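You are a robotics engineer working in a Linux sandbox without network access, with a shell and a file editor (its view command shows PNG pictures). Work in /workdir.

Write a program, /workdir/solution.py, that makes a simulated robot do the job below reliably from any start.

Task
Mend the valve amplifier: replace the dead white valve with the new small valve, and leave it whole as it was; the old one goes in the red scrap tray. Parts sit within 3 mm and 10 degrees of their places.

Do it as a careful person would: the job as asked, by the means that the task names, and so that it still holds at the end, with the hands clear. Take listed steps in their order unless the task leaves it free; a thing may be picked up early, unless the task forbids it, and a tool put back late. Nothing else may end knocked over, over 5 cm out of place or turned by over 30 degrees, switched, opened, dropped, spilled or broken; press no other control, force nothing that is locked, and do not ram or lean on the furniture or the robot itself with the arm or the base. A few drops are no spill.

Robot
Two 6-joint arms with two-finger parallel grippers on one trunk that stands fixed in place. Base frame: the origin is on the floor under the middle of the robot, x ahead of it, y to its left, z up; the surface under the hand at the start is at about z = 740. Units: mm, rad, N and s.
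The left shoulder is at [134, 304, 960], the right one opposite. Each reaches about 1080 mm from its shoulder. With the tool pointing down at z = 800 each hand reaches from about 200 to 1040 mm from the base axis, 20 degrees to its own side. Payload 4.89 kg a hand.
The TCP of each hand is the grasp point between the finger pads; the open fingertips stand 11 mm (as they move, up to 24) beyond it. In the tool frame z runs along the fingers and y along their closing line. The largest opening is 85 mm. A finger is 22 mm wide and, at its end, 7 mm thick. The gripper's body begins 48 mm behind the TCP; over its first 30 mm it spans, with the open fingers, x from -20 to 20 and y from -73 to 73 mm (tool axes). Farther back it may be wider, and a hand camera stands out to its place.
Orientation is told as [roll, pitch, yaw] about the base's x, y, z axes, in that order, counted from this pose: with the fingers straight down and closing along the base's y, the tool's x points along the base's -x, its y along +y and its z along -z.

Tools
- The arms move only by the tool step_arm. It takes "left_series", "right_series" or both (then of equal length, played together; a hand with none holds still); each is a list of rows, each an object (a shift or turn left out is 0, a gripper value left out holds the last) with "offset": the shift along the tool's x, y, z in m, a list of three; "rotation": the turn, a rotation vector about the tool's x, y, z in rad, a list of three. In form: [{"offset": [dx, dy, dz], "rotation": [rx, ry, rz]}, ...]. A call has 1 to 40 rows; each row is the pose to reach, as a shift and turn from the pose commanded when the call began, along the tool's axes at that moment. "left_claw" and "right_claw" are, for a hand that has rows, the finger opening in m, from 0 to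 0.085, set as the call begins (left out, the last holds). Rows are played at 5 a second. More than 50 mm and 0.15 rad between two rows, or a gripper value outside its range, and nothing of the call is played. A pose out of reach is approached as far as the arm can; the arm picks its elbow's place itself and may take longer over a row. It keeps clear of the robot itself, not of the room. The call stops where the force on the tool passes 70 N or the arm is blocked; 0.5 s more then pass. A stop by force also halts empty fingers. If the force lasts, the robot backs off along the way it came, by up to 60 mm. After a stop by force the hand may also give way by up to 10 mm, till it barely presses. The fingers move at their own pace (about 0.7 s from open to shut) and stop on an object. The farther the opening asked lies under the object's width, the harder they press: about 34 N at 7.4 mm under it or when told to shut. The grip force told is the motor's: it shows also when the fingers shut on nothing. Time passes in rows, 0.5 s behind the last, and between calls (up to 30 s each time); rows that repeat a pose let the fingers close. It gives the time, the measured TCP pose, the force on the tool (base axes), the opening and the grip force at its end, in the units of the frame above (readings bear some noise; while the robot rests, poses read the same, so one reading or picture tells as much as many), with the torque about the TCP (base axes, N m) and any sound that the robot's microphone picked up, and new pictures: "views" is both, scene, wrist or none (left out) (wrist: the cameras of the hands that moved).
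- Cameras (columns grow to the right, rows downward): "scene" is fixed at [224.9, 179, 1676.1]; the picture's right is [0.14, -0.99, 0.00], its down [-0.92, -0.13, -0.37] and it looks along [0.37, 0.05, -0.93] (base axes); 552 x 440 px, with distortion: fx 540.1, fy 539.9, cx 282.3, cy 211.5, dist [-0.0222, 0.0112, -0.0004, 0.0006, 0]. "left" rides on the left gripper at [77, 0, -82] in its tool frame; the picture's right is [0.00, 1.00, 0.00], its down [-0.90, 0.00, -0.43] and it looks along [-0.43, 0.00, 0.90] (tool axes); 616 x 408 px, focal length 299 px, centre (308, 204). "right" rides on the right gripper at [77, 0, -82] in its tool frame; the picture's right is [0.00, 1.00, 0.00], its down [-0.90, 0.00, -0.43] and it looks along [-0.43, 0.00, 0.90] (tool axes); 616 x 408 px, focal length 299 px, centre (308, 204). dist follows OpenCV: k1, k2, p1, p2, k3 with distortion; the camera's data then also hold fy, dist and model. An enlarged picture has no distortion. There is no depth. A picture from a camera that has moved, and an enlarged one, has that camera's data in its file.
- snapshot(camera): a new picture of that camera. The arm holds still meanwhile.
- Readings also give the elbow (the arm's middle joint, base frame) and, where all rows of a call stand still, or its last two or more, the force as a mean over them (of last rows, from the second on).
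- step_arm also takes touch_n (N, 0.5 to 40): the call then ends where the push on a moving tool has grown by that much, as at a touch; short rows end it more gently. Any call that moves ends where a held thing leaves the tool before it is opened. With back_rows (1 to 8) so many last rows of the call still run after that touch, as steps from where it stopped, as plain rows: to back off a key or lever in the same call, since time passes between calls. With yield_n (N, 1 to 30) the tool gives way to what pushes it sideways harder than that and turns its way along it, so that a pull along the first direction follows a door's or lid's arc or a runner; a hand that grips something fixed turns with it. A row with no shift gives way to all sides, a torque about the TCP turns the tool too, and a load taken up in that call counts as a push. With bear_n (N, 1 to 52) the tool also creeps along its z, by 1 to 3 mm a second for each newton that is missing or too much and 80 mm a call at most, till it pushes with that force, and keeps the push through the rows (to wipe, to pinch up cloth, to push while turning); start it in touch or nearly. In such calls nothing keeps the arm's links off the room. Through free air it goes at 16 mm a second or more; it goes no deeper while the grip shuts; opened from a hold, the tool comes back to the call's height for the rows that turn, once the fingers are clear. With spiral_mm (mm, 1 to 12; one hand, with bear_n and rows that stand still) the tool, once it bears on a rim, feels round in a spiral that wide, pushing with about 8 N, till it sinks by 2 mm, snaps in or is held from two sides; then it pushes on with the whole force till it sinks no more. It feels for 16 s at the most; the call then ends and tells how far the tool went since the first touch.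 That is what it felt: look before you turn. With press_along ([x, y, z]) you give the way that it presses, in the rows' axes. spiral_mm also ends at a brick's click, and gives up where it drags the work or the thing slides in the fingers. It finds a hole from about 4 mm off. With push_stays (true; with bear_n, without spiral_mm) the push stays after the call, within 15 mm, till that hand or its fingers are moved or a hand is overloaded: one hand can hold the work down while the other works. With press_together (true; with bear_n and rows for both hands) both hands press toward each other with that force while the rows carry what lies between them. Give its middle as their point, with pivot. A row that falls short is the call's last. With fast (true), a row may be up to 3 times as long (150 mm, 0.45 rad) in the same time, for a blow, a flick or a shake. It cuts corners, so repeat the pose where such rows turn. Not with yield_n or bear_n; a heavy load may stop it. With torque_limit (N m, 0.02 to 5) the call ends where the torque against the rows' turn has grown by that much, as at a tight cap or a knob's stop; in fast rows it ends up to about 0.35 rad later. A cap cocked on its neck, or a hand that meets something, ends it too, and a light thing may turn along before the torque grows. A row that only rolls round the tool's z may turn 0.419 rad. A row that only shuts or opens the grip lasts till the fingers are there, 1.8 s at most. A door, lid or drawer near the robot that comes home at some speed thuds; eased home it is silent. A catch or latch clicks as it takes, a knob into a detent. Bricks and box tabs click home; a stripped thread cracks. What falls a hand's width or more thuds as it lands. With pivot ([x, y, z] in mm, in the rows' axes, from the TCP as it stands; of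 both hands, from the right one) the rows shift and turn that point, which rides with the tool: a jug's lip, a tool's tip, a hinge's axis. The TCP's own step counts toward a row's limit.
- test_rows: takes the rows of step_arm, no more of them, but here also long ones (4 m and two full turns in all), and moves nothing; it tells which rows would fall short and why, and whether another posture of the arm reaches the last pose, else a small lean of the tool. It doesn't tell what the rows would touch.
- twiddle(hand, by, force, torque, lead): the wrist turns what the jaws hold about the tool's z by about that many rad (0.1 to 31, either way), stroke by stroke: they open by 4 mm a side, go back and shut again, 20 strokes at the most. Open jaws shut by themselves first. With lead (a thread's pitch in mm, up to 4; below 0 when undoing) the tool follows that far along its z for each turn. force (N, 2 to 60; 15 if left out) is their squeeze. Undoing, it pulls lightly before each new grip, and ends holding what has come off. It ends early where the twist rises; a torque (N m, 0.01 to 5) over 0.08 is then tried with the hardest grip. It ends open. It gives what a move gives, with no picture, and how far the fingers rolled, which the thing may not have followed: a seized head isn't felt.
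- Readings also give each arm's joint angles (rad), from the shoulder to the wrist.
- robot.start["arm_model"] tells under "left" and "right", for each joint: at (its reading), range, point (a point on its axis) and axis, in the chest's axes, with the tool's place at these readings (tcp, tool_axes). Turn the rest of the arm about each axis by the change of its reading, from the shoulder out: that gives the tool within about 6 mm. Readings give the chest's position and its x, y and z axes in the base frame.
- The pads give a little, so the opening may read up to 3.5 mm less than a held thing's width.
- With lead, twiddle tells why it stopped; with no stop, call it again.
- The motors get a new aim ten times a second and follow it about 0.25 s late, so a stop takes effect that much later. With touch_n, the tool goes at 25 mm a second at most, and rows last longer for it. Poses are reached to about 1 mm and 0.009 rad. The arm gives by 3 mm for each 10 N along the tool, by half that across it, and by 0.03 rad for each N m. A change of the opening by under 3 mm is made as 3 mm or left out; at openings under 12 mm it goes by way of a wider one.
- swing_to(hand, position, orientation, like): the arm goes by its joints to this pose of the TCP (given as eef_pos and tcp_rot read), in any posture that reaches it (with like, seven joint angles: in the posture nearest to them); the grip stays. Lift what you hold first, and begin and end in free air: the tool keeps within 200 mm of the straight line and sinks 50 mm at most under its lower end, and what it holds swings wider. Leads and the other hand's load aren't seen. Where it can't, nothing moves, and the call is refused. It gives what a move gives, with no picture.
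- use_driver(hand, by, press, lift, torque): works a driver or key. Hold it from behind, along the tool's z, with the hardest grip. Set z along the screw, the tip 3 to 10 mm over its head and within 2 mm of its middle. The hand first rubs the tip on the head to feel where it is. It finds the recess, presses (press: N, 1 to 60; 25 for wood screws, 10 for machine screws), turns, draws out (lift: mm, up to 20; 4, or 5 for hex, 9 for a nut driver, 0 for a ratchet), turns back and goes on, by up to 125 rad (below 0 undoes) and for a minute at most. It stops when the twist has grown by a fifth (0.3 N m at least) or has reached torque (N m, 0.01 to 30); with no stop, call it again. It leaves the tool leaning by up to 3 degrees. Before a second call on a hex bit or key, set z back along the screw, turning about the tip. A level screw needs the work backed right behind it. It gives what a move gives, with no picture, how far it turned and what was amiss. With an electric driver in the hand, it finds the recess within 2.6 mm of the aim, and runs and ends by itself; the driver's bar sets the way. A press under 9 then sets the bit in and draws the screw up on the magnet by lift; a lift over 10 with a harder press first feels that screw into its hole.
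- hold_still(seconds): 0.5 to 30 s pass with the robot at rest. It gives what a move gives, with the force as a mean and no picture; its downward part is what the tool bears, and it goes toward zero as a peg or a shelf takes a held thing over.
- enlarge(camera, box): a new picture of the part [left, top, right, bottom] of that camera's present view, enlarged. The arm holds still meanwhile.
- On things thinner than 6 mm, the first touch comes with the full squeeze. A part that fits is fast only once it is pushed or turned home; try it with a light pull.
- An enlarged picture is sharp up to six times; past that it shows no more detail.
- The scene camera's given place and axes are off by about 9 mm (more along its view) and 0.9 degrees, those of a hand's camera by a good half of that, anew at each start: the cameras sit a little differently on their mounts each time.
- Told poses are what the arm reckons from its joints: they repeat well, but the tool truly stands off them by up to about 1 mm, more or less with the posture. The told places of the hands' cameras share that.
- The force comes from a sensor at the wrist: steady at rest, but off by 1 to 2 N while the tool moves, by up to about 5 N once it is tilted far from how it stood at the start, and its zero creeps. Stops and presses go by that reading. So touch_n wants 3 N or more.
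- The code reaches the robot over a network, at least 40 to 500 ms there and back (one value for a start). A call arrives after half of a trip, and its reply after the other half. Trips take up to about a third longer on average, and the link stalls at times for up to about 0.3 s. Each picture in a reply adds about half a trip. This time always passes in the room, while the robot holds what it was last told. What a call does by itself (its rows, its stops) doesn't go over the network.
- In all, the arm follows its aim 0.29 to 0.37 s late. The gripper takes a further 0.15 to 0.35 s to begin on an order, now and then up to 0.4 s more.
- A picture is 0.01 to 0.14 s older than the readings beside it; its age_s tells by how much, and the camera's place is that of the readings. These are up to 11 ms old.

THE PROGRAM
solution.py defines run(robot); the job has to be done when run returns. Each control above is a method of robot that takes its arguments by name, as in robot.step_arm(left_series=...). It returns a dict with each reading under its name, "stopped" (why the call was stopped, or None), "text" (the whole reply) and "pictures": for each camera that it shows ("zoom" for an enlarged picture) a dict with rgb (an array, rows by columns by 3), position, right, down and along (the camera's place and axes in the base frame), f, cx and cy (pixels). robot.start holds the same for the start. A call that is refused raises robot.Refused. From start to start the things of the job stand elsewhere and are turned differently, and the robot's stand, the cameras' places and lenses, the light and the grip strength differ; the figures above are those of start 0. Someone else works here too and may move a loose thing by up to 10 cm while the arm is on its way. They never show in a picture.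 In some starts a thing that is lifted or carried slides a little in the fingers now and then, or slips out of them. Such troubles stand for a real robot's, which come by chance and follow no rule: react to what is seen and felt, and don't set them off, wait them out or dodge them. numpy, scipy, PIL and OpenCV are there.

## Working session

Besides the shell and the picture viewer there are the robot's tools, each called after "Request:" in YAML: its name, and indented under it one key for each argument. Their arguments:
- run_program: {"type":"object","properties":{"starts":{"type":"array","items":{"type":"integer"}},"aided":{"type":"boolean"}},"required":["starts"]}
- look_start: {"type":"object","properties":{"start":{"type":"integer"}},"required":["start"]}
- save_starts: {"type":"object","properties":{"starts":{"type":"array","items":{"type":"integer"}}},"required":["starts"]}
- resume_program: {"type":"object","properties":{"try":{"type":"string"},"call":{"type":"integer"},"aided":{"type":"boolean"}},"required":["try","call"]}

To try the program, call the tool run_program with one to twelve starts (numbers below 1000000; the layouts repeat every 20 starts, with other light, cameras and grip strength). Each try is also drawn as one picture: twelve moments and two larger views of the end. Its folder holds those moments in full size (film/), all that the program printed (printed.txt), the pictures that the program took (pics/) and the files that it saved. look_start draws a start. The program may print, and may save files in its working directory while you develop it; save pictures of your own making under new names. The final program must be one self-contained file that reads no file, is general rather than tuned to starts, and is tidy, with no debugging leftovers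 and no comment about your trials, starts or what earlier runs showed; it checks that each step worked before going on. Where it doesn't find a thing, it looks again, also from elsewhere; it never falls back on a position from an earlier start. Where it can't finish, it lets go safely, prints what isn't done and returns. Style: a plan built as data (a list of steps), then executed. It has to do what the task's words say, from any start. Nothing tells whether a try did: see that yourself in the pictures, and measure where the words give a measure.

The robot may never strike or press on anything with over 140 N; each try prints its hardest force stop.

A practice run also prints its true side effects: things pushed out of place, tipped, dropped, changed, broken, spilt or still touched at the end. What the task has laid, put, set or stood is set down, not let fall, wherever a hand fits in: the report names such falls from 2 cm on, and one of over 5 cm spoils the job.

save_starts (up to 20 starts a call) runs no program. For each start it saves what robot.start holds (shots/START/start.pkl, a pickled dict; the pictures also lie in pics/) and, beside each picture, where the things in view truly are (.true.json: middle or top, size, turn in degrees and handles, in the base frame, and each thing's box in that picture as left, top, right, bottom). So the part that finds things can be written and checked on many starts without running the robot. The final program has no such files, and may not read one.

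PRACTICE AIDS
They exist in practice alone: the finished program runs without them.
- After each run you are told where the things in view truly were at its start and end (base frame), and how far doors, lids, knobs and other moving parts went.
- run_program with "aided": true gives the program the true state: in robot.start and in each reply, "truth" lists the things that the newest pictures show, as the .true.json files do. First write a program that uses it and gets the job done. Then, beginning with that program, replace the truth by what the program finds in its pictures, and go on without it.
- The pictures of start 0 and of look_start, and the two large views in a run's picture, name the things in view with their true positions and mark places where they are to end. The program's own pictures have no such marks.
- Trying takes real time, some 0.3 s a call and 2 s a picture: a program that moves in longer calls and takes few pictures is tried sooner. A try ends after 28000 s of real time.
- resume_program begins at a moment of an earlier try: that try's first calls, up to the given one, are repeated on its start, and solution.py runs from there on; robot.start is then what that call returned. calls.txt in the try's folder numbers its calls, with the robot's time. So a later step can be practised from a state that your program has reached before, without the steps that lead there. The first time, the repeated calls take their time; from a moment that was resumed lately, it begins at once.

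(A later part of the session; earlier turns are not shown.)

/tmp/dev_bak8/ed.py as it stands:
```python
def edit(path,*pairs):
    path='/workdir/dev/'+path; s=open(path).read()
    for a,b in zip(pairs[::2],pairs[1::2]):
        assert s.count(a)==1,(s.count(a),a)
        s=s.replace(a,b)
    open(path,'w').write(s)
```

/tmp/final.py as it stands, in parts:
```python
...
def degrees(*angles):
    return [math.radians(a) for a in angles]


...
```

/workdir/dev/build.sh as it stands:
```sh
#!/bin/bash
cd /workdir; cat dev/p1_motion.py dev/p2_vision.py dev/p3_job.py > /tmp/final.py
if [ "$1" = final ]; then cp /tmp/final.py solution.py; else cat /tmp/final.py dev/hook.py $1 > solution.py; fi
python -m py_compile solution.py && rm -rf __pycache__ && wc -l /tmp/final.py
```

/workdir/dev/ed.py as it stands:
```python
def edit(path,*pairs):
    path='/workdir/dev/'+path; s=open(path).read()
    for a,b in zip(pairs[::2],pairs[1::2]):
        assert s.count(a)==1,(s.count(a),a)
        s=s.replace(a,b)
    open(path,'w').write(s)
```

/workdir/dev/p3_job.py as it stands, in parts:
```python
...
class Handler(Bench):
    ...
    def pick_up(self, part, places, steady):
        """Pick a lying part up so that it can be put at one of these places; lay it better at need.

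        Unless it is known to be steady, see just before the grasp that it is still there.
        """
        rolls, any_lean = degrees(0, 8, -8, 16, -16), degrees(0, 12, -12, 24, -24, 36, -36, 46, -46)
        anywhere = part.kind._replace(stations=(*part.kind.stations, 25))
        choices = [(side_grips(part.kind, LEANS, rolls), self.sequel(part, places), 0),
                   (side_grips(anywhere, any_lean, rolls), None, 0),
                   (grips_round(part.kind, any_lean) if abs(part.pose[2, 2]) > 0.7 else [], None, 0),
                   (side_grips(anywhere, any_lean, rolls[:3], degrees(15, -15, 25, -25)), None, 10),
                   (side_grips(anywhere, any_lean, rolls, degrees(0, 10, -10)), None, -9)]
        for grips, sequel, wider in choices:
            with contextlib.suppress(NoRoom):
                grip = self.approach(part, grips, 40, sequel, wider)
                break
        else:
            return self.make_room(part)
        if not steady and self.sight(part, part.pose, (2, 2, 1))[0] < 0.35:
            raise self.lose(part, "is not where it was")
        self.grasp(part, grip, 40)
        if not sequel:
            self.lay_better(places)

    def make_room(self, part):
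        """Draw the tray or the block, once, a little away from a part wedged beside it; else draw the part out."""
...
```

```bash
cd /workdir/dev && python - <<'E'
from ed import edit
edit('p3_job.py', '''        rolls, any_lean = degrees(0, 8, -8, 16, -16), degrees(0, 12, -12, 24, -24, 36, -36, 46, -46)
''', '''        if self.misses >= 3:
            self.misses = 1
            return self.make_room(part)
        rolls, any_lean = degrees(0, 8, -8, 16, -16), degrees(0, 12, -12, 24, -24, 36, -36, 46, -46)
''')
E
cd /workdir && awk 'length>120' dev/p*.py; dev/build.sh && timeout 550 dev/mk 0-9 10-19; dev/build.sh final; cat dev/p2_vision.py
```

```text
1866 /tmp/final.py
1866 /tmp/final.py


# ------------------------------------------------------------------------------------ pictures

Look = namedtuple("Look", "shade warm red grain")
Patch = namedtuple("Patch", "shade warm along across")
Match = namedtuple("Match", "points pixels normals weights")
Find = namedtuple("Find", "score pose")


class View:
    """A picture of the hand camera, as maps of shade, warmth, redness and grain."""

    def __init__(self, picture, mount_error, distance):
        self.told = frame(picture["position"], picture["along"], np.array(picture["right"]))
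        self.mount_error = mount_error
        self.focal, self.centre = picture["f"], np.array([picture["cx"], picture["cy"]]) - 0.5
        self.scale = self.focal / distance
        self.rgb = picture["rgb"].astype(np.float32)
        self.sharp = self.maps(0.8)
        self.soft = self.maps(max(0.6, 0.7 * self.scale))

    def maps(self, blur):
        rgb = cv2.GaussianBlur(self.rgb, (0, 0), blur)
        floor = 0.1 * float(rgb.mean()) + 3
        light, shade = np.log(rgb + floor), np.log(rgb.mean(axis=2) + floor)
        slope = np.hypot(*np.gradient(shade)) * np.float32(self.scale)
        grain = cv2.GaussianBlur(slope, (0, 0), 1.5 * self.scale)
        return np.dstack([shade, light[..., 0] - light[..., 2], light[..., 0] - light[..., 1], grain])

    def relief(self, blur):
        """Maps of shade and warmth, and of the products of the shade's slopes within blur mm."""
        down, right = np.nan_to_num(np.gradient(self.sharp[..., 0])) * np.float32(self.scale)
        products = np.dstack([right ** 2, 2 * right * down, down ** 2])
        return np.dstack([cv2.GaussianBlur(self.sharp[..., :2], (0, 0), blur * self.scale / 2),
                          cv2.GaussianBlur(products, (0, 0), blur * self.scale) + 0 * self.sharp[..., :1]])

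    @property
    def pose(self):
        return self.told @ rigid(self.mount_error[:3], self.mount_error[3:])

    def project(self, points, pose=None):
        local = place(inverse(self.pose if pose is None else pose), points)
        return self.centre + self.focal * local[..., :2] / np.maximum(local[..., 2:], 1.0)

    def without(self, boxes, margin=0.0):
        """This view with all that these rounded boxes cover blanked out."""
        blind = np.zeros(self.rgb.shape[:2], np.uint8)
        corners = np.array(list(itertools.product((-1, 1), repeat=3)))
        camera = self.pose
        for pose, half, rounding in boxes:
            points = place(pose, corners * half)
            halo = (rounding + margin) * np.array([camera[:3, :3] @ heading(a) for a in circle(10)])
            points = (points[:, None] + halo).reshape(-1, 3)
            points = points[(points - camera[:3, 3]) @ camera[:3, 2] > 10]
            if len(points) > 2:
                cv2.fillConvexPoly(blind, cv2.convexHull(self.project(points).astype(np.int32)), 1)
        view = copy.copy(self)
        view.sharp, view.soft = (np.where(blind[..., None], np.float32("nan"), m) for m in (self.sharp, self.soft))
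        return view

    @staticmethod
    def read(maps, pixels):
        flat = pixels.reshape(-1, pixels.shape[-2], 2).astype(np.float32)
        values = cv2.remap(maps, flat, None, cv2.INTER_LINEAR, borderValue=[math.nan] * 4)
        return values.reshape(*pixels.shape[:-1], maps.shape[2])

    def means(self, points):
        """The mean look of each row of points; NaN where too few of them are in sight."""
        values = self.read(self.soft, self.project(points))
        seen = np.isfinite(values[..., 0]).sum(axis=-1)
        total = np.nansum(values, axis=-2).T
        return Look(*np.where(seen >= min(5, 0.4 * points.shape[-2]), total / np.maximum(seen, 1), np.nan))


# A template has groups of probe points in a thing's frame, and a rule that turns their mean looks
# into clues which are about 1 each where the thing is. Laid gives the thing's pose at (x, y, yaw).
class Template(namedtuple("Template", "probes rule laid period least drum", defaults=[0.5, None])):
    @property
    def centre(self):
        return place(inverse(self.laid(0)), self.laid(0)[2, 3] * Z)

    @property
    def size(self):
        return max(np.linalg.norm(points - self.centre, axis=1).max() for points in self.probes.values())

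    def yaw_of(self, pose):
        return bearing((pose @ inverse(self.laid(0)))[:3, 0])


def lattice(xs, ys, zs):
    return np.array(list(itertools.product(xs, ys, zs)), float)


def ring(radius, z, count=12):
    return np.array([heading(a) * radius + Z * z for a in circle(count)])


def oblong(x, y, z):
    steps = np.linspace(-0.75, 0.75, 5)
    return np.vstack([lattice([side], steps * y, [z]) for side in (-x, x)] +
                     [lattice(steps * x, [side], [z]) for side in (-y, y)])


def standing(floor):
    return lambda yaw: rigid(Z * floor, Z * yaw)


def scan(views, template, spots, yaws):
    """The best score of a template among the spots (x, y) and yaws, and where it was reached."""
    best, shifts = (-math.inf, None, None), np.column_stack([spots, np.zeros(len(spots))])[:, None]
    for yaw in yaws:
        probes = {name: shifts + place(template.laid(yaw), points) for name, points in template.probes.items()}
        clues = np.tanh([template.rule(**{name: view.means(p) for name, p in probes.items()}) for view in views])
        seen = np.isfinite(clues).sum(axis=0)
        clues = np.where(seen > 0, np.nansum(clues, axis=0) / np.maximum(seen, 1), 0.2)
        scores = clues.mean(axis=0) + clues.min(axis=0).clip(max=0.2) - 0.2
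        if scores.max() > best[0]:
            best = (float(scores.max()), spots[scores.argmax()], yaw)
    return best


def search(views, template, centre, reach, step=5.0, yaw=0.0, swing=math.pi):
    """Scan the ground about centre coarsely, then ever more finely about the best place."""
    reach, turn, swing = np.broadcast_to(reach, 2), min(0.26, swing / 3), min(swing, template.period / 2)
    for _ in range(3):
        xs, ys = (np.arange(-r, r + step / 2, step) for r in reach)
        yaws = yaw + np.arange(-swing, swing + 1e-3, turn) if template.period else [yaw]
        score, centre, yaw = scan(views, template, lattice(xs, ys, [0])[:, :2] + centre[:2], yaws)
        reach, step, swing, turn = (step * 1.2,) * 2, step * 0.3, turn, turn / 3
    return Find(score, moved(template.laid(yaw), [*centre, 0]))


def standing_can(floor):
    def rule(rim, wall, mouth, around):
        return [(around.warm - rim.warm) / 0.6, (around.warm - wall.warm) / 0.5, -rim.warm / 0.7,
                (mouth.warm - rim.warm + 0.5) / 0.8]

    probes = {"rim": ring(17, CAN.length), "wall": np.vstack([ring(19, 15, 7), ring(19, 55, 7)]),
              "mouth": ring(4, CAN.length - 5, 4), "around": np.vstack([ring(27, CAN.length), ring(34, 0)])}
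    return Template(probes, rule, standing(floor), 0.0, 0.6, CAN.drum)


def filled_block_rule(edge, corners, around, **_):
    return [(edge.red - around.red) / 0.25, (corners.red - around.red) / 0.25, edge.warm / 0.5]


def block_rule(hole, collar, **rest):
    return [(collar.shade - hole.shade) / 1.2, (collar.red - rest["around"].red) / 0.25, *filled_block_rule(**rest)]


def tray_rule(floor, **sides):
    return [floor.red / 0.7] + [(sides["rim%d" % i].red - sides["beyond%d" % i].red) / 0.9 for i in range(4)]


def leaflet_rule(below, ground, left, beyond_left, right, beyond_right, **feet):
    def paler(mat):
        return np.array([foot.shade - mat.shade + 2 * (foot.warm - mat.warm) for foot in feet.values()])

    return [*paler(below) / 0.7, *paler(ground) / 0.45 - 1,
            (left.shade - beyond_left.shade) / 0.6, (right.shade - beyond_right.shade) / 0.6]


def wall_rule(bench, wall, beyond):
    return [(bench.warm - wall.warm) / 0.3, (bench.warm - beyond.warm) / 0.3]


BLOCK = Template({"hole": ring(7, 20, 6), "collar": ring(14, 22), "edge": oblong(27, 27, 22),
                  "corners": lattice((-26, 26), (-26, 26), [22]), "around": oblong(35, 35, 22)},
                 block_rule, standing(TABLE), math.pi / 2, 0.5, HOLE)
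FILLED_BLOCK = BLOCK._replace(rule=filled_block_rule, drum=None)
TRAY = Template({"floor": lattice((-40, 0, 40), (-25, 0, 25), [4]),
                 **{"rim%d" % i: side for i, side in enumerate(np.split(oblong(62, 42, 32), 4))},
                 **{"beyond%d" % i: side for i, side in enumerate(np.split(oblong(69, 49, 32), 4))}},
                tray_rule, standing(TABLE), math.pi)
LEAFLET = Template({"left_foot": lattice([0], np.linspace(30, 200, 9), (4, 14)),
                    "right_foot": lattice([0], np.linspace(-200, -30, 9), (4, 14)),
                    "below": lattice([0], np.linspace(-200, 200, 17), (-6, -20)),
                    "ground": lattice([0], np.linspace(-200, 200, 17), (-35, -50, -65)),
                    **{name: lattice([0], ys, np.linspace(5, 80, 5)) for name, ys in (
                        ("left", (195, 205)), ("beyond_left", (216, 226)),
                        ("right", (-195, -205)), ("beyond_right", (-216, -226)))}},
                   leaflet_rule, lambda yaw: standing(TABLE)(yaw) @ rigid(turn=Y * 0.46), math.tau)
WALL = Template({name: lattice(np.linspace(-200, 150, 15), ys, [0]) for name, ys in (
    ("bench", (-12, -5)), ("wall", (5, 12)), ("beyond", (25, 40)))}, wall_rule, standing(TABLE), math.tau)


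def outline(view, drum, pose):
    """Points of a drum's outline, their pixels, and the way across the edge in which the map rises."""
    eye, core = place(inverse(pose), view.pose[:3, 3]), Z * (drum.low + drum.high) / 2
    facing, half = bearing(eye), math.acos(min(0.9, drum.radius / math.hypot(*eye[:2])))
    marks = [(heading(facing + side * half) * drum.radius + Z * z, Z, core)
             for side in (-1, 1) for z in np.arange(drum.low + 2, drum.high - 1, 3.0)]
    arcs = [(drum.radius + drum.lip, drum.low, eye[2] < drum.low)]
    if drum.is_top or eye[2] < drum.high + 20:
        arcs.append((drum.radius, drum.high, drum.is_top and eye[2] > drum.high))
    for radius, z, face_seen in arcs:
        marks += [(heading(facing + a) * radius + Z * z, heading(facing + a + math.pi / 2), core)
                  for a in circle(48) - math.pi if (abs(a) > half) == face_seen]
    for radius, z, lighter in drum.ledges:
        marks += [(heading(a) * radius + Z * z, heading(a + math.pi / 2), heading(a) * (radius - lighter) + Z * z)
                  for a in facing + np.linspace(-0.7, 0.7, 9) if eye[2] > z + 40]
    points, directions, darker = np.array(marks).transpose(1, 0, 2)
    pixels = view.project(place(pose, points))
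    normals = unit(view.project(place(pose, points + 0.1 * directions)) - pixels)[:, ::-1] * [1, -1]
    normals *= np.sign(np.sum(normals * (pixels - view.project(place(pose, darker))), axis=1, keepdims=True))
    return points, pixels, normals


def match(view, drum, pose, reach):
    """Look for the drum's edges within reach of where they would be at this pose."""
    points, pixels, normals = outline(view, drum, pose)
    gap = max(2, round(0.7 * view.scale))
    span = round(reach * view.scale) + gap + 1
    offsets = np.arange(-span, span + 1)
    tracks = pixels[:, None] + offsets[:, None] * normals[:, None]
    values, colours = view.read(view.sharp, tracks)[..., drum.channel], view.read(view.rgb, tracks)
    rises = np.nan_to_num(values[:, 2 * gap:] - values[:, :-2 * gap])
    peaks = (rises * np.exp(-0.5 * (offsets[gap:-gap] / span) ** 2)).argmax(axis=1)
    crest = np.abs(offsets - offsets[peaks + gap, None]) <= gap + 1
    mass = np.linalg.norm(np.gradient(np.nan_to_num(colours), axis=1), axis=2) ** 3 * crest + 1e-12
    shifts = (mass * offsets).sum(axis=1) / mass.sum(axis=1)
    weights = np.clip(rises[np.arange(len(points)), peaks] / drum.step, 0, 1)
    keep = np.isfinite(values).all(axis=1)
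    return Match(points[keep], (pixels + shifts[:, None] * normals)[keep], normals[keep], weights[keep])


def misfit(view, found, pose, camera=None):
    """How far, in mm, the edges that were found lie from the outline at this pose."""
    return np.sum((view.project(place(pose, found.points), camera) - found.pixels) * found.normals, axis=1) / view.scale


def agreement(view, found, pose):
    return float(np.sum(found.weights * (np.abs(misfit(view, found, pose)) < 0.7)) / max(len(found.weights), 30))


def settle(misfits, found, values, spread, tolerance):
    """Robust least squares. Each picture's edges count as eight readings that are good to 0.2 mm."""
    trust = np.concatenate([f.weights ** 2 * 8 / max(len(f.weights), 20) / 0.2 ** 2 for f in found])
    for _ in range(5):
        now = misfits(values)
        slope = np.array([misfits(values + 1e-3 * step) - now for step in np.diag(spread)]) / 1e-3
        weights = trust / (1 + (now / tolerance) ** 2)
        values = values - spread * np.linalg.solve(slope * weights @ slope.T + np.eye(len(spread)),
                                                   slope @ (weights * now) + values / spread)
    return values


def align(views, drum, model, spread, reaches=(5.0, 2.5, 1.2, 1.2)):
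    """Fit the pose model(values) to the drum's edges; spread is how far each value may be from 0."""
    def misfits(guess):
        return np.concatenate([misfit(view, f, model(guess)) for view, f in zip(views, found)])

    values = np.zeros(len(spread))
    for reach in reaches:
        found = [match(view, drum, model(values), reach) for view in views]
        values = settle(misfits, found, values, np.array(spread), 0.3 * reach)
    return Find(float(np.mean([agreement(view, f, model(values)) for view, f in zip(views, found)])), model(values))


def in_fingers(tool, pose, shifts, swing):
    """A held part's pose once swung between the pads, and shifts across, between and along them."""
    swung = turned(pose, tool[:3, 3], tool[:3, 1] * swing)
    return swung, shifts @ np.array([np.cross(tool[:3, 1], swung[:3, 2]), tool[:3, 1], swung[:3, 2]])


def align_held(view, drum, tool, pose, spread):
    return align([view], drum, lambda v: moved(*in_fingers(tool, pose, v[:3], v[3])), spread, (2.0, 1.2, 1.2))


def comb(view, drum, candidates):
    """The pose whose outline lies best on edges. Each candidate is a pose, shifts of it and their costs."""
    best = Find(-math.inf, None)
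    for pose, shifts, costs in candidates:
        points, _, normals = outline(view, drum, pose)
        pixels, gap = view.project(place(pose, points) + shifts[:, None]), 0.6 * view.scale * normals
        rises = (view.read(view.sharp, pixels + gap) - view.read(view.sharp, pixels - gap))[..., drum.channel]
        scores = np.nan_to_num(np.clip(rises / drum.step, -0.3, 1), nan=0.3).mean(axis=1) - costs
        if scores.max() > best.score:
            best = Find(scores.max(), moved(pose, shifts[scores.argmax()]))
    return best.pose


def search_held(view, drum, tool, pose):
    """Find a held part that was at this pose. It has slid or swung only if that fits clearly better."""
    shifts = lattice(np.arange(-3, 3.1), [0], np.arange(-36, 10.1))
    costs = np.abs(shifts) @ (0.015, 0, 0.004)
    other = comb(view, drum, [(*in_fingers(tool, pose, shifts, swing), costs + 0.3 * min(abs(swing), 0.6))
                              for swing in degrees(*range(-75, 76))])
    kept, slid = (align_held(view, drum, tool, start, (1.5, 0.4, 2.0, 0.03)) for start in (pose, other))
    return slid if 1 - slid.score < 0.55 * (1 - kept.score) else Find(max(kept.score, slid.score), kept.pose)


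def align_resting(view, drum, pose):
    """Fit a thing that rests on the level, some mm from this pose, to the drum's edges."""
    def swung(start, angle):
        return turned(start, place(start, Z * (drum.low + drum.high) / 2), Z * angle)

    shifts = lattice(*[np.arange(-12, 12.1)] * 2, [0])
    costs = 0.008 * np.linalg.norm(shifts, axis=1)
    pose = comb(view, drum, [(swung(pose, a), shifts, costs + 0.3 * abs(a)) for a in degrees(*range(-12, 13, 3))])
    return align([view], drum, lambda v: moved(swung(pose, v[2]), v * [1, 1, 0]), (2, 2, 0.06), (2.0, 1.2, 1.2))


def sliding(pose):
    return lambda values: moved(pose, values)


def pinpoint(view, template, pose, reach):
    """Search closely for a thing about this pose; its edges, if it has a drum, refine it and add to its score."""
    centre, yaw, finds = place(pose, template.centre), template.yaw_of(pose), []
    for span in (1, reach):
        found = search([view], template, centre, span, 3, yaw, 0.3 if span < 20 else math.pi / 2)
        if template.drum:
            edges = align_resting(view, template.drum, found.pose)
            found = Find(found.score + 0.8 * (edges.score - 0.55), edges.pose if edges.score > 0.55 else found.pose)
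        finds.append(found)
    return max(finds, key=lambda find: find.score)


def front(radius, z, half=0.7):
    return np.array([heading(a) * radius + Z * z for a in np.linspace(-half, half, 4)])


def flanks(radius, z):
    return lattice([0], (-radius, radius), (z - 2, z + 2))


# What tells a valve: where, which quality, and what that counts in a blurred and in a sharp picture.
VALVE_SIGNS = [
    # pins
    (front(8, 7), "lengthwise", 2.2, 1.6), (flanks(9, 7), "edged along", 1.4, 1.8),
    # black base
    (front(16, 14.5), "edged across", 2.1, 1.6), (front(16, 14.5), "lengthwise", 0.3, -1.7),
    (front(16, 26), "edged across", -2.6, -3.3), (flanks(12, 25), "lighter", -2.2, -0.9),
    (flanks(16, 32), "edged along", 2.0, 2.0), (front(16, 36.5), "lengthwise", -1.5, -1.7),
    # glass, with a plate between two micas
    (flanks(14.5, 42), "lengthwise", 1.4, 1.8), (flanks(14.5, 55), "tinted", 1.1, 1.1),
    (front(12.1, 44.3), "edged across", 1.6, 2.0), (front(12.1, 66.6), "edged across", 2.4, 2.9),
    (front(10, 50), "lighter", 1.5, 1.5), (front(10, 61), "edged across", -0.6, -1.5),
    (front(12.1, 66.6), "tinted", -1.9, -1.2),
    # dome
    (front(10, 78), "lighter", 2.4, 2.6), (flanks(13, 78), "edged along", 1.9, 2.2),
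    (flanks(4, 87), "lengthwise", -1.5, -1.0),
    # ground beside it
    (flanks(23, 62), "edged along", -1.3, -1.4), (flanks(23, 62), "edged across", -1.5, 1.2),
]


class Faces:
    """Many poses of a round part in one view, each with its x axis turned to the camera."""

    def __init__(self, view, blur, feet, axes):
        self.view, self.blur, self.maps, self.feet = view, blur, view.relief(blur), feet[:, None]
        eye = view.pose[:3, 3] - feet
        across = unit(np.cross(axes, eye))
        self.frames, self.eye_height = np.stack([np.cross(across, axes), across, axes], axis=1), np.sum(eye * axes, 1)
        right, down = unit(view.project(feet + 70 * axes) - view.project(feet + 10 * axes)).T
        self.ways = np.array([[down ** 2, -right * down, right ** 2], [right ** 2, right * down, down ** 2]])

    def read(self, points):
        """Shade and warmth at these points, and the strength of the edges along and across the part."""
        values = self.view.read(self.maps, self.view.project(self.feet + points @ self.frames))
        return Patch(values[..., 0], values[..., 1], *np.einsum("npk,wkn->wnp", values[..., 2:], self.ways))

    def valve_likeness(self):
        base = self.read(front(16, 25, 1.1))
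        black, hue = np.sort(base.shade)[:, 1:2], base.warm.mean(axis=1, keepdims=True)
        qualities = {"lighter": lambda p: np.tanh((p.shade - black) / 0.6),
                     "tinted": lambda p: 2 * np.tanh(np.abs(p.warm - hue) / 0.3) - 1,
                     "edged along": lambda p: (p.along - 0.08 ** 2) / (p.along + 0.08 ** 2),
                     "edged across": lambda p: (p.across - 0.08 ** 2) / (p.across + 0.08 ** 2),
                     "lengthwise": lambda p: (p.along - p.across) / (p.along + p.across + 0.03 ** 2)}
        return sum(weights[self.blur <= 2] * np.nan_to_num(qualities[name](self.read(points))).mean(axis=1)
                   for points, name, *weights in VALVE_SIGNS) / 25

    def can_likeness(self):
        """Blue all along, and bluer than what lies past its sides and ends; the weakest signs count more."""
        def rims(gap):
            radius = CAN.radius + gap
            for way, z in ((-1, 0.0), (1, CAN.length)):
                in_sight = way * (self.eye_height - z) > 0
                yield lattice([0], [way * radius], np.linspace(3, CAN.length - 3, 4))
                yield front(radius, z + way * gap, 1.1) * np.where(in_sight[:, None, None], [-1, 1, 1], 1)

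        signs = [(self.read(outer).warm - self.read(inner).warm) / CAN.drum.step
                 for inner, outer in zip(rims(-1.2 * self.blur), rims(1.2 * self.blur))]
        signs.append(-self.read(lattice([CAN.radius], [0], (8, 33, 58, 84))).warm / 0.5)
        signs = np.sort(np.nan_to_num(np.clip(signs, -0.5, 1), nan=0.2).mean(axis=2), axis=0)
        return 0.75 * signs.mean(axis=0) + 0.25 * signs[:2].mean(axis=0)


def likeness(views, kind, blur, middles, axes):
    """How much each of these poses looks like the part: up to about 1."""
    rate = Faces.valve_likeness if kind is VALVE else Faces.can_likeness
    return np.mean([rate(Faces(view, blur, middles - axes * kind.length / 2, axes)) for view in views], axis=0)


def hunt(views, kind, centre, reach, gaps):
    """The likeliest pose of a part that lies, leans or stands within reach (x, y) of centre.

    Poses are drawn at random, many of them flat on the bench, and the best are bred ever more finely.
    Gaps tells how far points are from the fixed things, which the part neither sinks into nor floats over.
    """
    def rated(blur, middles, axes):
        gap = gaps(middles)
        keep = (kind.girth - 6 < gap) & (gap < kind.girth + 26 + 25 * np.abs(axes[:, 2]))
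        return np.column_stack([likeness(views, kind, blur, middles[keep], axes[keep]), middles[keep], axes[keep]])

    def drawn(count, top, tilt):
        middles = dice.uniform([*centre[:2] - reach, TABLE + kind.girth - 4], [*centre[:2] + reach, top], (count, 3))
        return np.array([middles, unit(dice.normal(size=(count, 3)) * [1, 1, tilt])])

    dice = np.random.default_rng(0)
    pool = np.vstack([rated(4.0, *np.hstack([drawn(20000, DECK + 85, 0.55), drawn(5000, TABLE + kind.girth + 6, 0.05)]))
                      for _ in range(4 + int(np.prod(reach) / 1500))])
    for blur, best, brood, step in ((3.0, 800, 20, 5.0), (2.5, 400, 25, 3.5), (2.0, 150, 25, 2.5),
                                    (1.4, 60, 30, 1.5), (1.0, 30, 40, 1.0), (1.0, 10, 50, 0.5)):
        pool = np.repeat(pool[np.argsort(-pool[:, 0])[:best]], brood, axis=0)
        noise = dice.normal(0, step, (len(pool), 6)) * (np.arange(len(pool)) % brood > 0)[:, None]
        pool = rated(blur, pool[:, 1:4] + noise[:, :3], unit(pool[:, 4:] + noise[:, 3:] / 35))
    score, at, axis = np.split(pool[pool[:, 0].argmax()], [1, 4])
    axis = -axis if kind is CAN and axis[2] < 0 else axis
    return Find(float(score[0]), frame(at - axis * kind.length / 2, axis, Z if abs(axis[2]) < 0.97 else -X))


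def align_free(views, drum, pose):
    """Fit a part at about this pose to the drum's edges in several views."""
    def model(values):
        return moved(turned(pose, place(pose, Z * (drum.low + drum.high) / 2), pose[:3, :2] @ values[3:]), values[:3])

    return align(views, drum, model, (2, 2, 2, 0.06, 0.06), (2.0, 1.2, 1.2))


def whiteness(views, valve):
    """How much lighter a valve's dome is than its plate: about 0.8 if it is dead, 0.1 if it is sound."""
    steps = []
    for view in views:
        faces = Faces(view, 1.0, valve[None, :3, 3], valve[None, :3, 2])
        dome, plate = (faces.read(np.vstack(arcs)).shade for arcs in (
            [front(11, 76, 1.0), front(10, 78), front(8, 80, 1.0)], [front(9, z, 1.1) for z in (50, 55, 60)]))
        steps.append(np.percentile(dome, 20) - np.median(plate))
    return float(np.median(np.nan_to_num(steps, nan=0.4)))


def calibrate(views, can):
    """Find how the camera sits on its mount, and the can's place, from several views of the can."""
    shifts = [(search([view], standing_can(DECK), can[:3, 3], 24, 3).pose - can)[:3, 3] for view in views]
    poses = [align([view], CAN.drum, sliding(moved(can, shift)), (4, 4, 6)).pose for view, shift in zip(views, shifts)]
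    values, spread = np.zeros(9), np.array([5, 5, 5, 0.012, 0.012, 0.012, 10, 10, 0.5])

    def misfits(guess):
        pose, mount = moved(can, guess[6:]), rigid(guess[:3], guess[3:6])
        return np.concatenate([misfit(view, f, pose, view.told @ mount) for view, f in zip(views, found)])

    for tolerance in (5.0, 0.6, 0.4):
        found = [match(view, CAN.drum, pose, 1.3) for view, pose in zip(views, poses)]
        values = settle(misfits, found, values, spread, tolerance)
        views[0].mount_error[:] = values[:6]
        poses = [moved(can, values[6:])] * len(views)
    return Find(float(np.median([agreement(view, f, poses[0]) for view, f in zip(views, found)])), poses[0])


def stripe(view, pose):
    """How plainly the valve's stripe shows, and the valve's pose with its x axis through the stripe."""
    facing = bearing(place(inverse(pose), view.pose[:3, 3]))
    angles = facing + np.radians(np.arange(-78, 78.1, 0.5))
    points = np.array([[heading(a) * VALVE.drum.radius + Z * z for z in (19, 22, 25, 28, 31)] for a in angles])
    shade = np.median(view.read(view.sharp, view.project(place(pose, points)))[..., 0], axis=1)
    count, step = len(shade) - 40, np.nan_to_num
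    at = {k: shade[20 + k:20 + k + count] for k in (-20, -18, -7, 7, 18, 20)}
    plain = step(np.minimum(at[-7] - np.maximum(at[-18], at[-20]), at[7] - np.maximum(at[18], at[20])))
    best = plain.argmax()
    mass = np.maximum(plain - 0.5 * plain[best], 0) * (np.abs(np.arange(count) - best) < 14) + 1e-12
    return Find(float(plain[best]), pose @ spin(float(mass @ angles[20:-20] / mass.sum())))


def upside_down(view, can):
    """Whether a standing can shows the thin rim of its foot, and not the broad ring of its top."""
    mouth, inner, rim = view.means(np.array([place(can, ring(r, CAN.length, 24)) for r in (10, 16, 19.5)])).shade
    return rim - inner > 0.5 and inner - mouth < 0.3


class Eyes:
    """Takes the hand camera to where it sees a place, and takes pictures."""

    def __init__(self, pilot):
        self.pilot, self.arm, self.room = pilot, pilot.arm, pilot.room
        picture = self.arm.robot.start["pictures"][self.arm.side]
        self.mount = inverse(self.arm.pose) @ frame(picture["position"], picture["along"], np.array(picture["right"]))
        self.size, self.focal = np.array(picture["rgb"].shape[1::-1]), picture["f"]
        self.error = np.zeros(6)

    def shoot(self, target, radius=math.inf, own=False):
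        """A picture of the ball of this radius about target; own if that is the thing in the hand."""
        local = place(inverse(self.arm.pose @ self.mount @ rigid(self.error[:3], self.error[3:])), target)
        depth = max(local[2], 30.0)
        half = self.size * np.clip(self.focal * radius / depth / self.size[1], 1 / 12, 1 / 2)
        centre = np.clip(self.size / 2 + self.focal * local[:2] / depth, half, self.size - half)
        box = [int(round(edge)) for edge in np.r_[centre - half, centre + half]]
        picture = self.arm.robot.enlarge(camera=self.arm.side, box=box)["pictures"]["zoom"]
        view, fingers = View(picture, self.error, depth), finger_boxes(self.arm.pose, self.arm.opening)
        if own:
            return view.without(fingers[:2])
        return view.without(fingers + ball_boxes(self.arm.pose, self.pilot.load), 2.0)

    def visit(self, target, distance, yaw=0.0, pitch=0.35, aside=(0.0, 0.0), bulk=70):
        """Bring target before the camera, aside from the middle of the picture by these slopes.

        Nothing known should be in the line of sight, but for what lies within bulk of the target.
        """
        loaded, options = len(self.pilot.load) > 0, []
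        asides = [(-0.55, -0.25), (0.55, -0.25)] if loaded else [aside]
        for turn, nod, roll, farther, slopes in itertools.product(
                (0, 0.5, -0.5, 1, -1, 2, -2), (0, -0.2, -0.4, -0.65), (0, 0.2, -0.2, 0.4), (1, 1.3), asides):
            tool = attitude(yaw + turn, pitch + nod, roll)
            camera = tool @ self.mount
            ray = camera[:3, :3] @ unit(np.r_[slopes, 1.0])
            pose = moved(tool, target - farther * distance * ray - camera[:3, 3])
            options.append(Option(abs(turn) + 2 * (abs(nod) + abs(roll)) + 4 * (farther - 1), [pose], ray))

        def hidden(ray):
            gaps = self.room.gaps(target - np.outer(np.arange(bulk, distance, 15), ray), ("unseen",))
            return 3.0 * np.clip(1 - gaps.min() / 14, 0, 1)

        self.pilot.reach(options, None if loaded else FULLY_OPEN, sequel=hidden)
```

Request:
run_program:
  starts: [300,301,302,303,304,305,306,307,308,309]
  aided: false

```text
start 300: the program ran to its end; ended at 320 s after 149 calls; force stops 0; side effects: none; picture: runs/040_start300/film.png
truly, at the start (base frame, mm): big power valve middle [575.0, 332.0, 848.0], turned -90.0 degrees; big power valve middle [575.0, 392.0, 848.0], turned -90.0 degrees; new small valve middle [561.0, 504.0, 756.0], turned -46.0 degrees; blue shielding can middle [575.0, 215.0, 841.0], turned -90.0 degrees; dead white valve middle [575.0, 215.0, 839.0], turned -90.0 degrees; scrap tray top [541.0, 18.0, 744.0], turned -101.0 degrees; red scrap tray middle [541.0, 18.0, 756.0], turned -101.0 degrees; yellow jack plug middle [588.0, -93.0, 747.0], turned 179.0 degrees; red jack plug middle [544.0, -111.0, 747.0], turned 179.0 degrees; green jack plug middle [632.0, -109.0, 747.0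], turned 179.0 degrees; purple jack plug middle [676.0, -99.0, 747.0], turned 179.0 degrees; valve amplifier chassis middle [606.0, 270.0, 803.0], turned -90.0 degrees
truly, at the end (base frame, mm): big power valve middle [575.0, 332.0, 848.0], turned -90.0 degrees; big power valve middle [575.0, 392.0, 848.0], turned -90.0 degrees; new small valve middle [575.0, 215.0, 839.0], turned -88.0 degrees; blue shielding can middle [575.0, 215.0, 841.0], turned -90.0 degrees; dead white valve middle [539.0, 10.0, 760.0], turned 76.0 degrees; scrap tray top [541.0, 18.0, 744.0], turned -101.0 degrees; valve amplifier chassis middle [606.0, 270.0, 803.0], turned -90.0 degrees; red jack plug middle [544.0, -111.0, 747.0], turned 179.0 degrees
The valve is replaced.

start 301: the program ran to its end; ended at 349 s after 166 calls; force stops 0; side effects: none; picture: runs/040_start301/film.png
truly, at the start (base frame, mm): big power valve middle [825.0, 232.0, 848.0], turned -90.0 degrees; big power valve middle [825.0, 292.0, 848.0], turned -90.0 degrees; new small valve middle [772.0, 471.0, 756.0], turned 113.0 degrees; blue shielding can middle [825.0, 115.0, 841.0], turned -90.0 degrees; dead white valve middle [825.0, 115.0, 839.0], turned -90.0 degrees; scrap tray top [773.0, -78.0, 744.0], turned -92.0 degrees; red scrap tray middle [773.0, -78.0, 756.0], turned -92.0 degrees; red jack plug middle [794.0, -211.0, 747.0], turned 179.0 degrees; yellow jack plug middle [838.0, -193.0, 747.0], turned 179.0 degrees
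truly, at the end (base frame, mm): big power valve middle [825.0, 232.0, 848.0], turned -90.0 degrees; big power valve middle [825.0, 292.0, 848.0], turned -90.0 degrees; new small valve middle [825.0, 115.0, 839.0], turned -91.0 degrees; blue shielding can middle [825.0, 115.0, 841.0], turned -90.0 degrees; dead white valve middle [775.0, -73.0, 760.0], turned 89.0 degrees; scrap tray top [773.0, -78.0, 744.0], turned -92.0 degrees; valve block middle [835.0, 392.0, 751.0], turned -98.0 degrees; valve amplifier chassis middle [856.0, 170.0, 803.0], turned -90.0 degrees
The valve is replaced.

start 302: the program ran to its end; ended at 394 s after 175 calls; force stops 0; side effects: none; picture: runs/040_start302/film.png
truly, at the start (base frame, mm): big power valve middle [725.0, 332.0, 848.0], turned -90.0 degrees; big power valve middle [725.0, 392.0, 848.0], turned -90.0 degrees; new small valve middle [883.0, 558.0, 756.0], turned 102.0 degrees; blue shielding can middle [725.0, 215.0, 841.0], turned -90.0 degrees; dead white valve middle [725.0, 215.0, 839.0], turned -90.0 degrees; scrap tray top [733.0, 14.0, 744.0], turned -81.0 degrees; red scrap tray middle [733.0, 14.0, 756.0], turned -81.0 degrees; red jack plug middle [694.0, -111.0, 747.0], turned 179.0 degrees; valve block middle [626.0, 505.0, 751.0], turned -84.0 degrees; yellow jack plug middle [738.0, -93.0, 747.0], turned 179.0 degrees; green jack plug middle [782.0, -109.0, 747.0], turned 179.0 degrees; purple jack plug middle [826.0, -99.0, 747.0], turned 179.0 degrees; valve amplifier chassis middle [756.0, 270.0, 803.0], turned -90.0 degrees
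truly, at the end (base frame, mm): big power valve middle [725.0, 332.0, 848.0], turned -90.0 degrees; big power valve middle [725.0, 392.0, 848.0], turned -90.0 degrees; new small valve middle [725.0, 215.0, 839.0], turned -93.0 degrees; blue shielding can middle [725.0, 215.0, 841.0], turned -90.0 degrees; dead white valve middle [732.0, 21.0, 760.0], turned 102.0 degrees; scrap tray top [733.0, 14.0, 744.0], turned -81.0 degrees; valve block middle [626.0, 505.0, 751.0], turned -84.0 degrees; valve amplifier chassis middle [756.0, 270.0, 803.0], turned -90.0 degrees
The valve is replaced.

start 303: the program ran to its end; ended at 379 s after 150 calls; force stops 0; side effects: none; picture: runs/040_start303/film.png
truly, at the start (base frame, mm): big power valve middle [625.0, 332.0, 848.0], turned -90.0 degrees; big power valve middle [625.0, 392.0, 848.0], turned -90.0 degrees; new small valve middle [721.0, 613.0, 756.0], turned 40.0 degrees; blue shielding can middle [625.0, 215.0, 841.0], turned -90.0 degrees; dead white valve middle [625.0, 215.0, 839.0], turned -90.0 degrees; scrap tray top [566.0, 22.0, 744.0], turned -100.0 degrees; red scrap tray middle [566.0, 22.0, 756.0], turned -100.0 degrees; red jack plug middle [594.0, -111.0, 747.0], turned 179.0 degrees; yellow jack plug middle [638.0, -93.0, 747.0], turned 179.0 degrees; valve block middle [633.0, 497.0, 751.0], turned -82.0 degrees; green jack plug middle [682.0, -109.0, 747.0], turned 179.0 degrees; purple jack plug middle [726.0, -99.0, 747.0], turned 179.0 degrees; valve amplifier chassis middle [656.0, 270.0, 803.0], turned -90.0 degrees
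truly, at the end (base frame, mm): big power valve middle [625.0, 332.0, 848.0], turned -90.0 degrees; big power valve middle [625.0, 392.0, 848.0], turned -90.0 degrees; new small valve middle [625.0, 215.0, 839.0], turned -90.0 degrees; blue shielding can middle [625.0, 215.0, 841.0], turned -90.0 degrees; dead white valve middle [567.0, 28.0, 760.0], turned 82.0 degrees; scrap tray top [566.0, 22.0, 744.0], turned -100.0 degrees; valve block middle [633.0, 497.0, 751.0], turned -82.0 degrees; valve amplifier chassis middle [656.0, 270.0, 803.0], turned -90.0 degrees
The valve is replaced.

start 304: the program ran to its end; ended at 414 s after 175 calls; force stops 0; side effects: none; picture: runs/040_start304/film.png
truly, at the start (base frame, mm): big power valve middle [675.0, 232.0, 848.0], turned -90.0 degrees; big power valve middle [675.0, 292.0, 848.0], turned -90.0 degrees; new small valve middle [495.0, 314.0, 756.0], turned -118.0 degrees; blue shielding can middle [675.0, 115.0, 841.0], turned -90.0 degrees; dead white valve middle [675.0, 115.0, 839.0], turned -90.0 degrees; scrap tray top [602.0, -85.0, 744.0], turned -88.0 degrees; red scrap tray middle [602.0, -85.0, 756.0], turned -88.0 degrees; red jack plug middle [644.0, -211.0, 747.0], turned 179.0 degrees; yellow jack plug middle [688.0, -193.0, 747.0], turned 179.0 degrees; valve block middle [783.0, 444.0, 751.0], turned -100.0 degrees; valve amplifier chassis middle [706.0, 170.0, 803.0], turned -90.0 degrees; green jack plug middle [732.0, -209.0, 747.0], turned 179.0 degrees; purple jack plug middle [776.0, -199.0, 747.0], turned 179.0 degrees
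truly, at the end (base frame, mm): big power valve middle [675.0, 232.0, 848.0], turned -90.0 degrees; big power valve middle [675.0, 292.0, 848.0], turned -90.0 degrees; new small valve middle [675.0, 115.0, 839.0], turned -90.0 degrees; blue shielding can middle [675.0, 115.0, 841.0], turned -90.0 degrees; dead white valve middle [602.0, -79.0, 760.0], turned 93.0 degrees; scrap tray top [602.0, -85.0, 744.0], turned -88.0 degrees; valve amplifier chassis middle [706.0, 170.0, 803.0], turned -90.0 degrees; red jack plug middle [644.0, -211.0, 747.0], turned 179.0 degrees; valve block middle [783.0, 444.0, 751.0], turned -100.0 degrees
The valve is replaced.

start 305: the program ran to its end; ended at 790 s after 323 calls; force stops 0; side effects: none; picture: runs/040_start305/film.png
truly, at the start (base frame, mm): big power valve middle [675.0, 232.0, 848.0], turned -90.0 degrees; big power valve middle [675.0, 292.0, 848.0], turned -90.0 degrees; new small valve middle [771.0, 514.0, 756.0], turned 62.0 degrees; blue shielding can middle [675.0, 115.0, 841.0], turned -90.0 degrees; dead white valve middle [675.0, 115.0, 839.0], turned -90.0 degrees; scrap tray top [674.0, -74.0, 744.0], turned -84.0 degrees; red scrap tray middle [674.0, -74.0, 756.0], turned -84.0 degrees; red jack plug middle [644.0, -211.0, 747.0], turned 179.0 degrees; yellow jack plug middle [688.0, -193.0, 747.0], turned 179.0 degrees; green jack plug middle [732.0, -209.0, 747.0], turned 179.0 degrees; valve block middle [757.0, 397.0, 751.0], turned -119.0 degrees
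truly, at the end (base frame, mm): big power valve middle [675.0, 232.0, 848.0], turned -90.0 degrees; big power valve middle [675.0, 292.0, 848.0], turned -90.0 degrees; new small valve middle [675.0, 115.0, 839.0], turned -87.0 degrees; blue shielding can middle [675.0, 115.0, 841.0], turned -90.0 degrees; dead white valve middle [674.0, -68.0, 760.0], turned 99.0 degrees; scrap tray top [674.0, -74.0, 744.0], turned -84.0 degrees; valve amplifier chassis middle [706.0, 170.0, 803.0], turned -90.0 degrees; valve block middle [757.0, 397.0, 751.0], turned -120.0 degrees; red jack plug middle [644.0, -211.0, 747.0], turned 179.0 degrees
push the new valve home: the new valve could not be lined up with the key
push the new valve home: the new valve could not be lined up with the key
push the new valve home: the new valve could not be lined up with the key
push the new valve home: the new valve could not be lined up with the key
push the new valve home: the new valve could not be lined up with the key
push the new valve home: the new valve could not be lined up with the key
The valve is replaced.

start 306: the program ran to its end; ended at 406 s after 168 calls; force stops 0; side effects: none; picture: runs/040_start306/film.png
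truly, at the start (base frame, mm): big power valve middle [625.0, 332.0, 848.0], turned -90.0 degrees; big power valve middle [625.0, 392.0, 848.0], turned -90.0 degrees; new small valve middle [751.0, 545.0, 756.0], turned -177.0 degrees; blue shielding can middle [625.0, 215.0, 841.0], turned -90.0 degrees; dead white valve middle [625.0, 215.0, 839.0], turned -90.0 degrees; scrap tray top [704.0, 27.0, 744.0], turned -80.0 degrees; red jack plug middle [594.0, -111.0, 747.0], turned 179.0 degrees; yellow jack plug middle [638.0, -93.0, 747.0], turned 179.0 degrees; green jack plug middle [682.0, -109.0, 747.0], turned 179.0 degrees; red scrap tray middle [704.0, 27.0, 756.0], turned -80.0 degrees; purple jack plug middle [726.0, -99.0, 747.0], turned 179.0 degrees; valve block middle [610.0, 503.0, 751.0], turned -106.0 degrees; valve amplifier chassis middle [656.0, 270.0, 803.0], turned -90.0 degrees
truly, at the end (base frame, mm): big power valve middle [625.0, 332.0, 848.0], turned -90.0 degrees; big power valve middle [625.0, 392.0, 848.0], turned -90.0 degrees; new small valve middle [625.0, 215.0, 839.0], turned -90.0 degrees; blue shielding can middle [625.0, 215.0, 841.0], turned -90.0 degrees; dead white valve middle [702.0, 33.0, 760.0], turned 104.0 degrees; scrap tray top [704.0, 27.0, 744.0], turned -80.0 degrees; valve block middle [610.0, 503.0, 751.0], turned -106.0 degrees; valve amplifier chassis middle [656.0, 270.0, 803.0], turned -90.0 degrees
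The valve is replaced.

start 307: the program ran to its end; ended at 516 s after 246 calls; force stops 0; side effects: none; picture: runs/040_start307/film.png
truly, at the start (base frame, mm): big power valve middle [675.0, 282.0, 848.0], turned -90.0 degrees; big power valve middle [675.0, 342.0, 848.0], turned -90.0 degrees; new small valve middle [710.0, 562.0, 756.0], turned 55.0 degrees; blue shielding can middle [675.0, 165.0, 841.0], turned -90.0 degrees; dead white valve middle [675.0, 165.0, 839.0], turned -90.0 degrees; scrap tray top [715.0, -25.0, 744.0], turned -76.0 degrees; red scrap tray middle [715.0, -25.0, 756.0], turned -76.0 degrees; red jack plug middle [644.0, -161.0, 747.0], turned 179.0 degrees; yellow jack plug middle [688.0, -143.0, 747.0], turned 179.0 degrees; green jack plug middle [732.0, -159.0, 747.0], turned 179.0 degrees; valve block middle [618.0, 462.0, 751.0], turned -92.0 degrees; purple jack plug middle [776.0, -149.0, 747.0], turned 179.0 degrees; valve amplifier chassis middle [706.0, 220.0, 803.0], turned -90.0 degrees
truly, at the end (base frame, mm): big power valve middle [675.0, 282.0, 848.0], turned -90.0 degrees; big power valve middle [675.0, 342.0, 848.0], turned -90.0 degrees; new small valve middle [675.0, 165.0, 839.0], turned -89.0 degrees; blue shielding can middle [675.0, 165.0, 841.0], turned 0.0 degrees; dead white valve middle [714.0, -24.0, 760.0], turned 105.0 degrees; scrap tray top [715.0, -25.0, 744.0], turned -76.0 degrees; valve block middle [618.0, 462.0, 751.0], turned -92.0 degrees; valve amplifier chassis middle [706.0, 220.0, 803.0], turned -90.0 degrees
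put the can back on: the can has slipped out of the fingers
put the can back on: the can has slipped out of the fingers
put the can back on: the can has slipped out of the fingers
The valve is replaced.

start 308: the program ran to its end; ended at 326 s after 147 calls; force stops 0; side effects: none; picture: runs/040_start308/film.png
truly, at the start (base frame, mm): big power valve middle [825.0, 232.0, 848.0], turned -90.0 degrees; big power valve middle [825.0, 292.0, 848.0], turned -90.0 degrees; new small valve middle [728.0, 454.0, 756.0], turned -76.0 degrees; blue shielding can middle [825.0, 115.0, 841.0], turned -90.0 degrees; dead white valve middle [825.0, 115.0, 839.0], turned -90.0 degrees; scrap tray top [909.0, -87.0, 744.0], turned -85.0 degrees; red jack plug middle [794.0, -211.0, 747.0], turned 179.0 degrees; yellow jack plug middle [838.0, -193.0, 747.0], turned 179.0 degrees
truly, at the end (base frame, mm): big power valve middle [825.0, 232.0, 848.0], turned -90.0 degrees; big power valve middle [825.0, 292.0, 848.0], turned -90.0 degrees; new small valve middle [825.0, 115.0, 839.0], turned -91.0 degrees; blue shielding can middle [825.0, 115.0, 841.0], turned -90.0 degrees; dead white valve middle [909.0, -80.0, 760.0], turned 99.0 degrees; scrap tray top [909.0, -87.0, 744.0], turned -85.0 degrees; valve block middle [859.0, 394.0, 751.0], turned -75.0 degrees; valve amplifier chassis middle [856.0, 170.0, 803.0], turned -90.0 degrees
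The valve is replaced.

start 309: the program ran to its end; ended at 400 s after 169 calls; force stops 0; side effects: none; picture: runs/040_start309/film.png
truly, at the start (base frame, mm): big power valve middle [575.0, 282.0, 848.0], turned -90.0 degrees; big power valve middle [575.0, 342.0, 848.0], turned -90.0 degrees; new small valve middle [673.0, 445.0, 756.0], turned -54.0 degrees; blue shielding can middle [575.0, 165.0, 841.0], turned -90.0 degrees; dead white valve middle [575.0, 165.0, 839.0], turned -90.0 degrees; scrap tray top [605.0, -24.0, 744.0], turned -88.0 degrees; valve block middle [518.0, 453.0, 751.0], turned -126.0 degrees; red scrap tray middle [605.0, -24.0, 756.0], turned -88.0 degrees; yellow jack plug middle [588.0, -143.0, 747.0], turned 179.0 degrees; red jack plug middle [544.0, -161.0, 747.0], turned 179.0 degrees; green jack plug middle [632.0, -159.0, 747.0], turned 179.0 degrees; purple jack plug middle [676.0, -149.0, 747.0], turned 179.0 degrees; valve amplifier chassis middle [606.0, 220.0, 803.0], turned -90.0 degrees
truly, at the end (base frame, mm): big power valve middle [575.0, 282.0, 848.0], turned -90.0 degrees; big power valve middle [575.0, 342.0, 848.0], turned -90.0 degrees; new small valve middle [575.0, 165.0, 839.0], turned -92.0 degrees; blue shielding can middle [575.0, 165.0, 841.0], turned -90.0 degrees; dead white valve middle [604.0, -16.0, 760.0], turned 95.0 degrees; scrap tray top [605.0, -24.0, 744.0], turned -88.0 degrees; valve block middle [518.0, 453.0, 751.0], turned -126.0 degrees; valve amplifier chassis middle [606.0, 220.0, 803.0], turned -90.0 degrees; red jack plug middle [544.0, -161.0, 747.0], turned 179.0 degrees; yellow jack plug middle [588.0, -143.0, 747.0], turned 179.0 degrees
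The valve is replaced.
```

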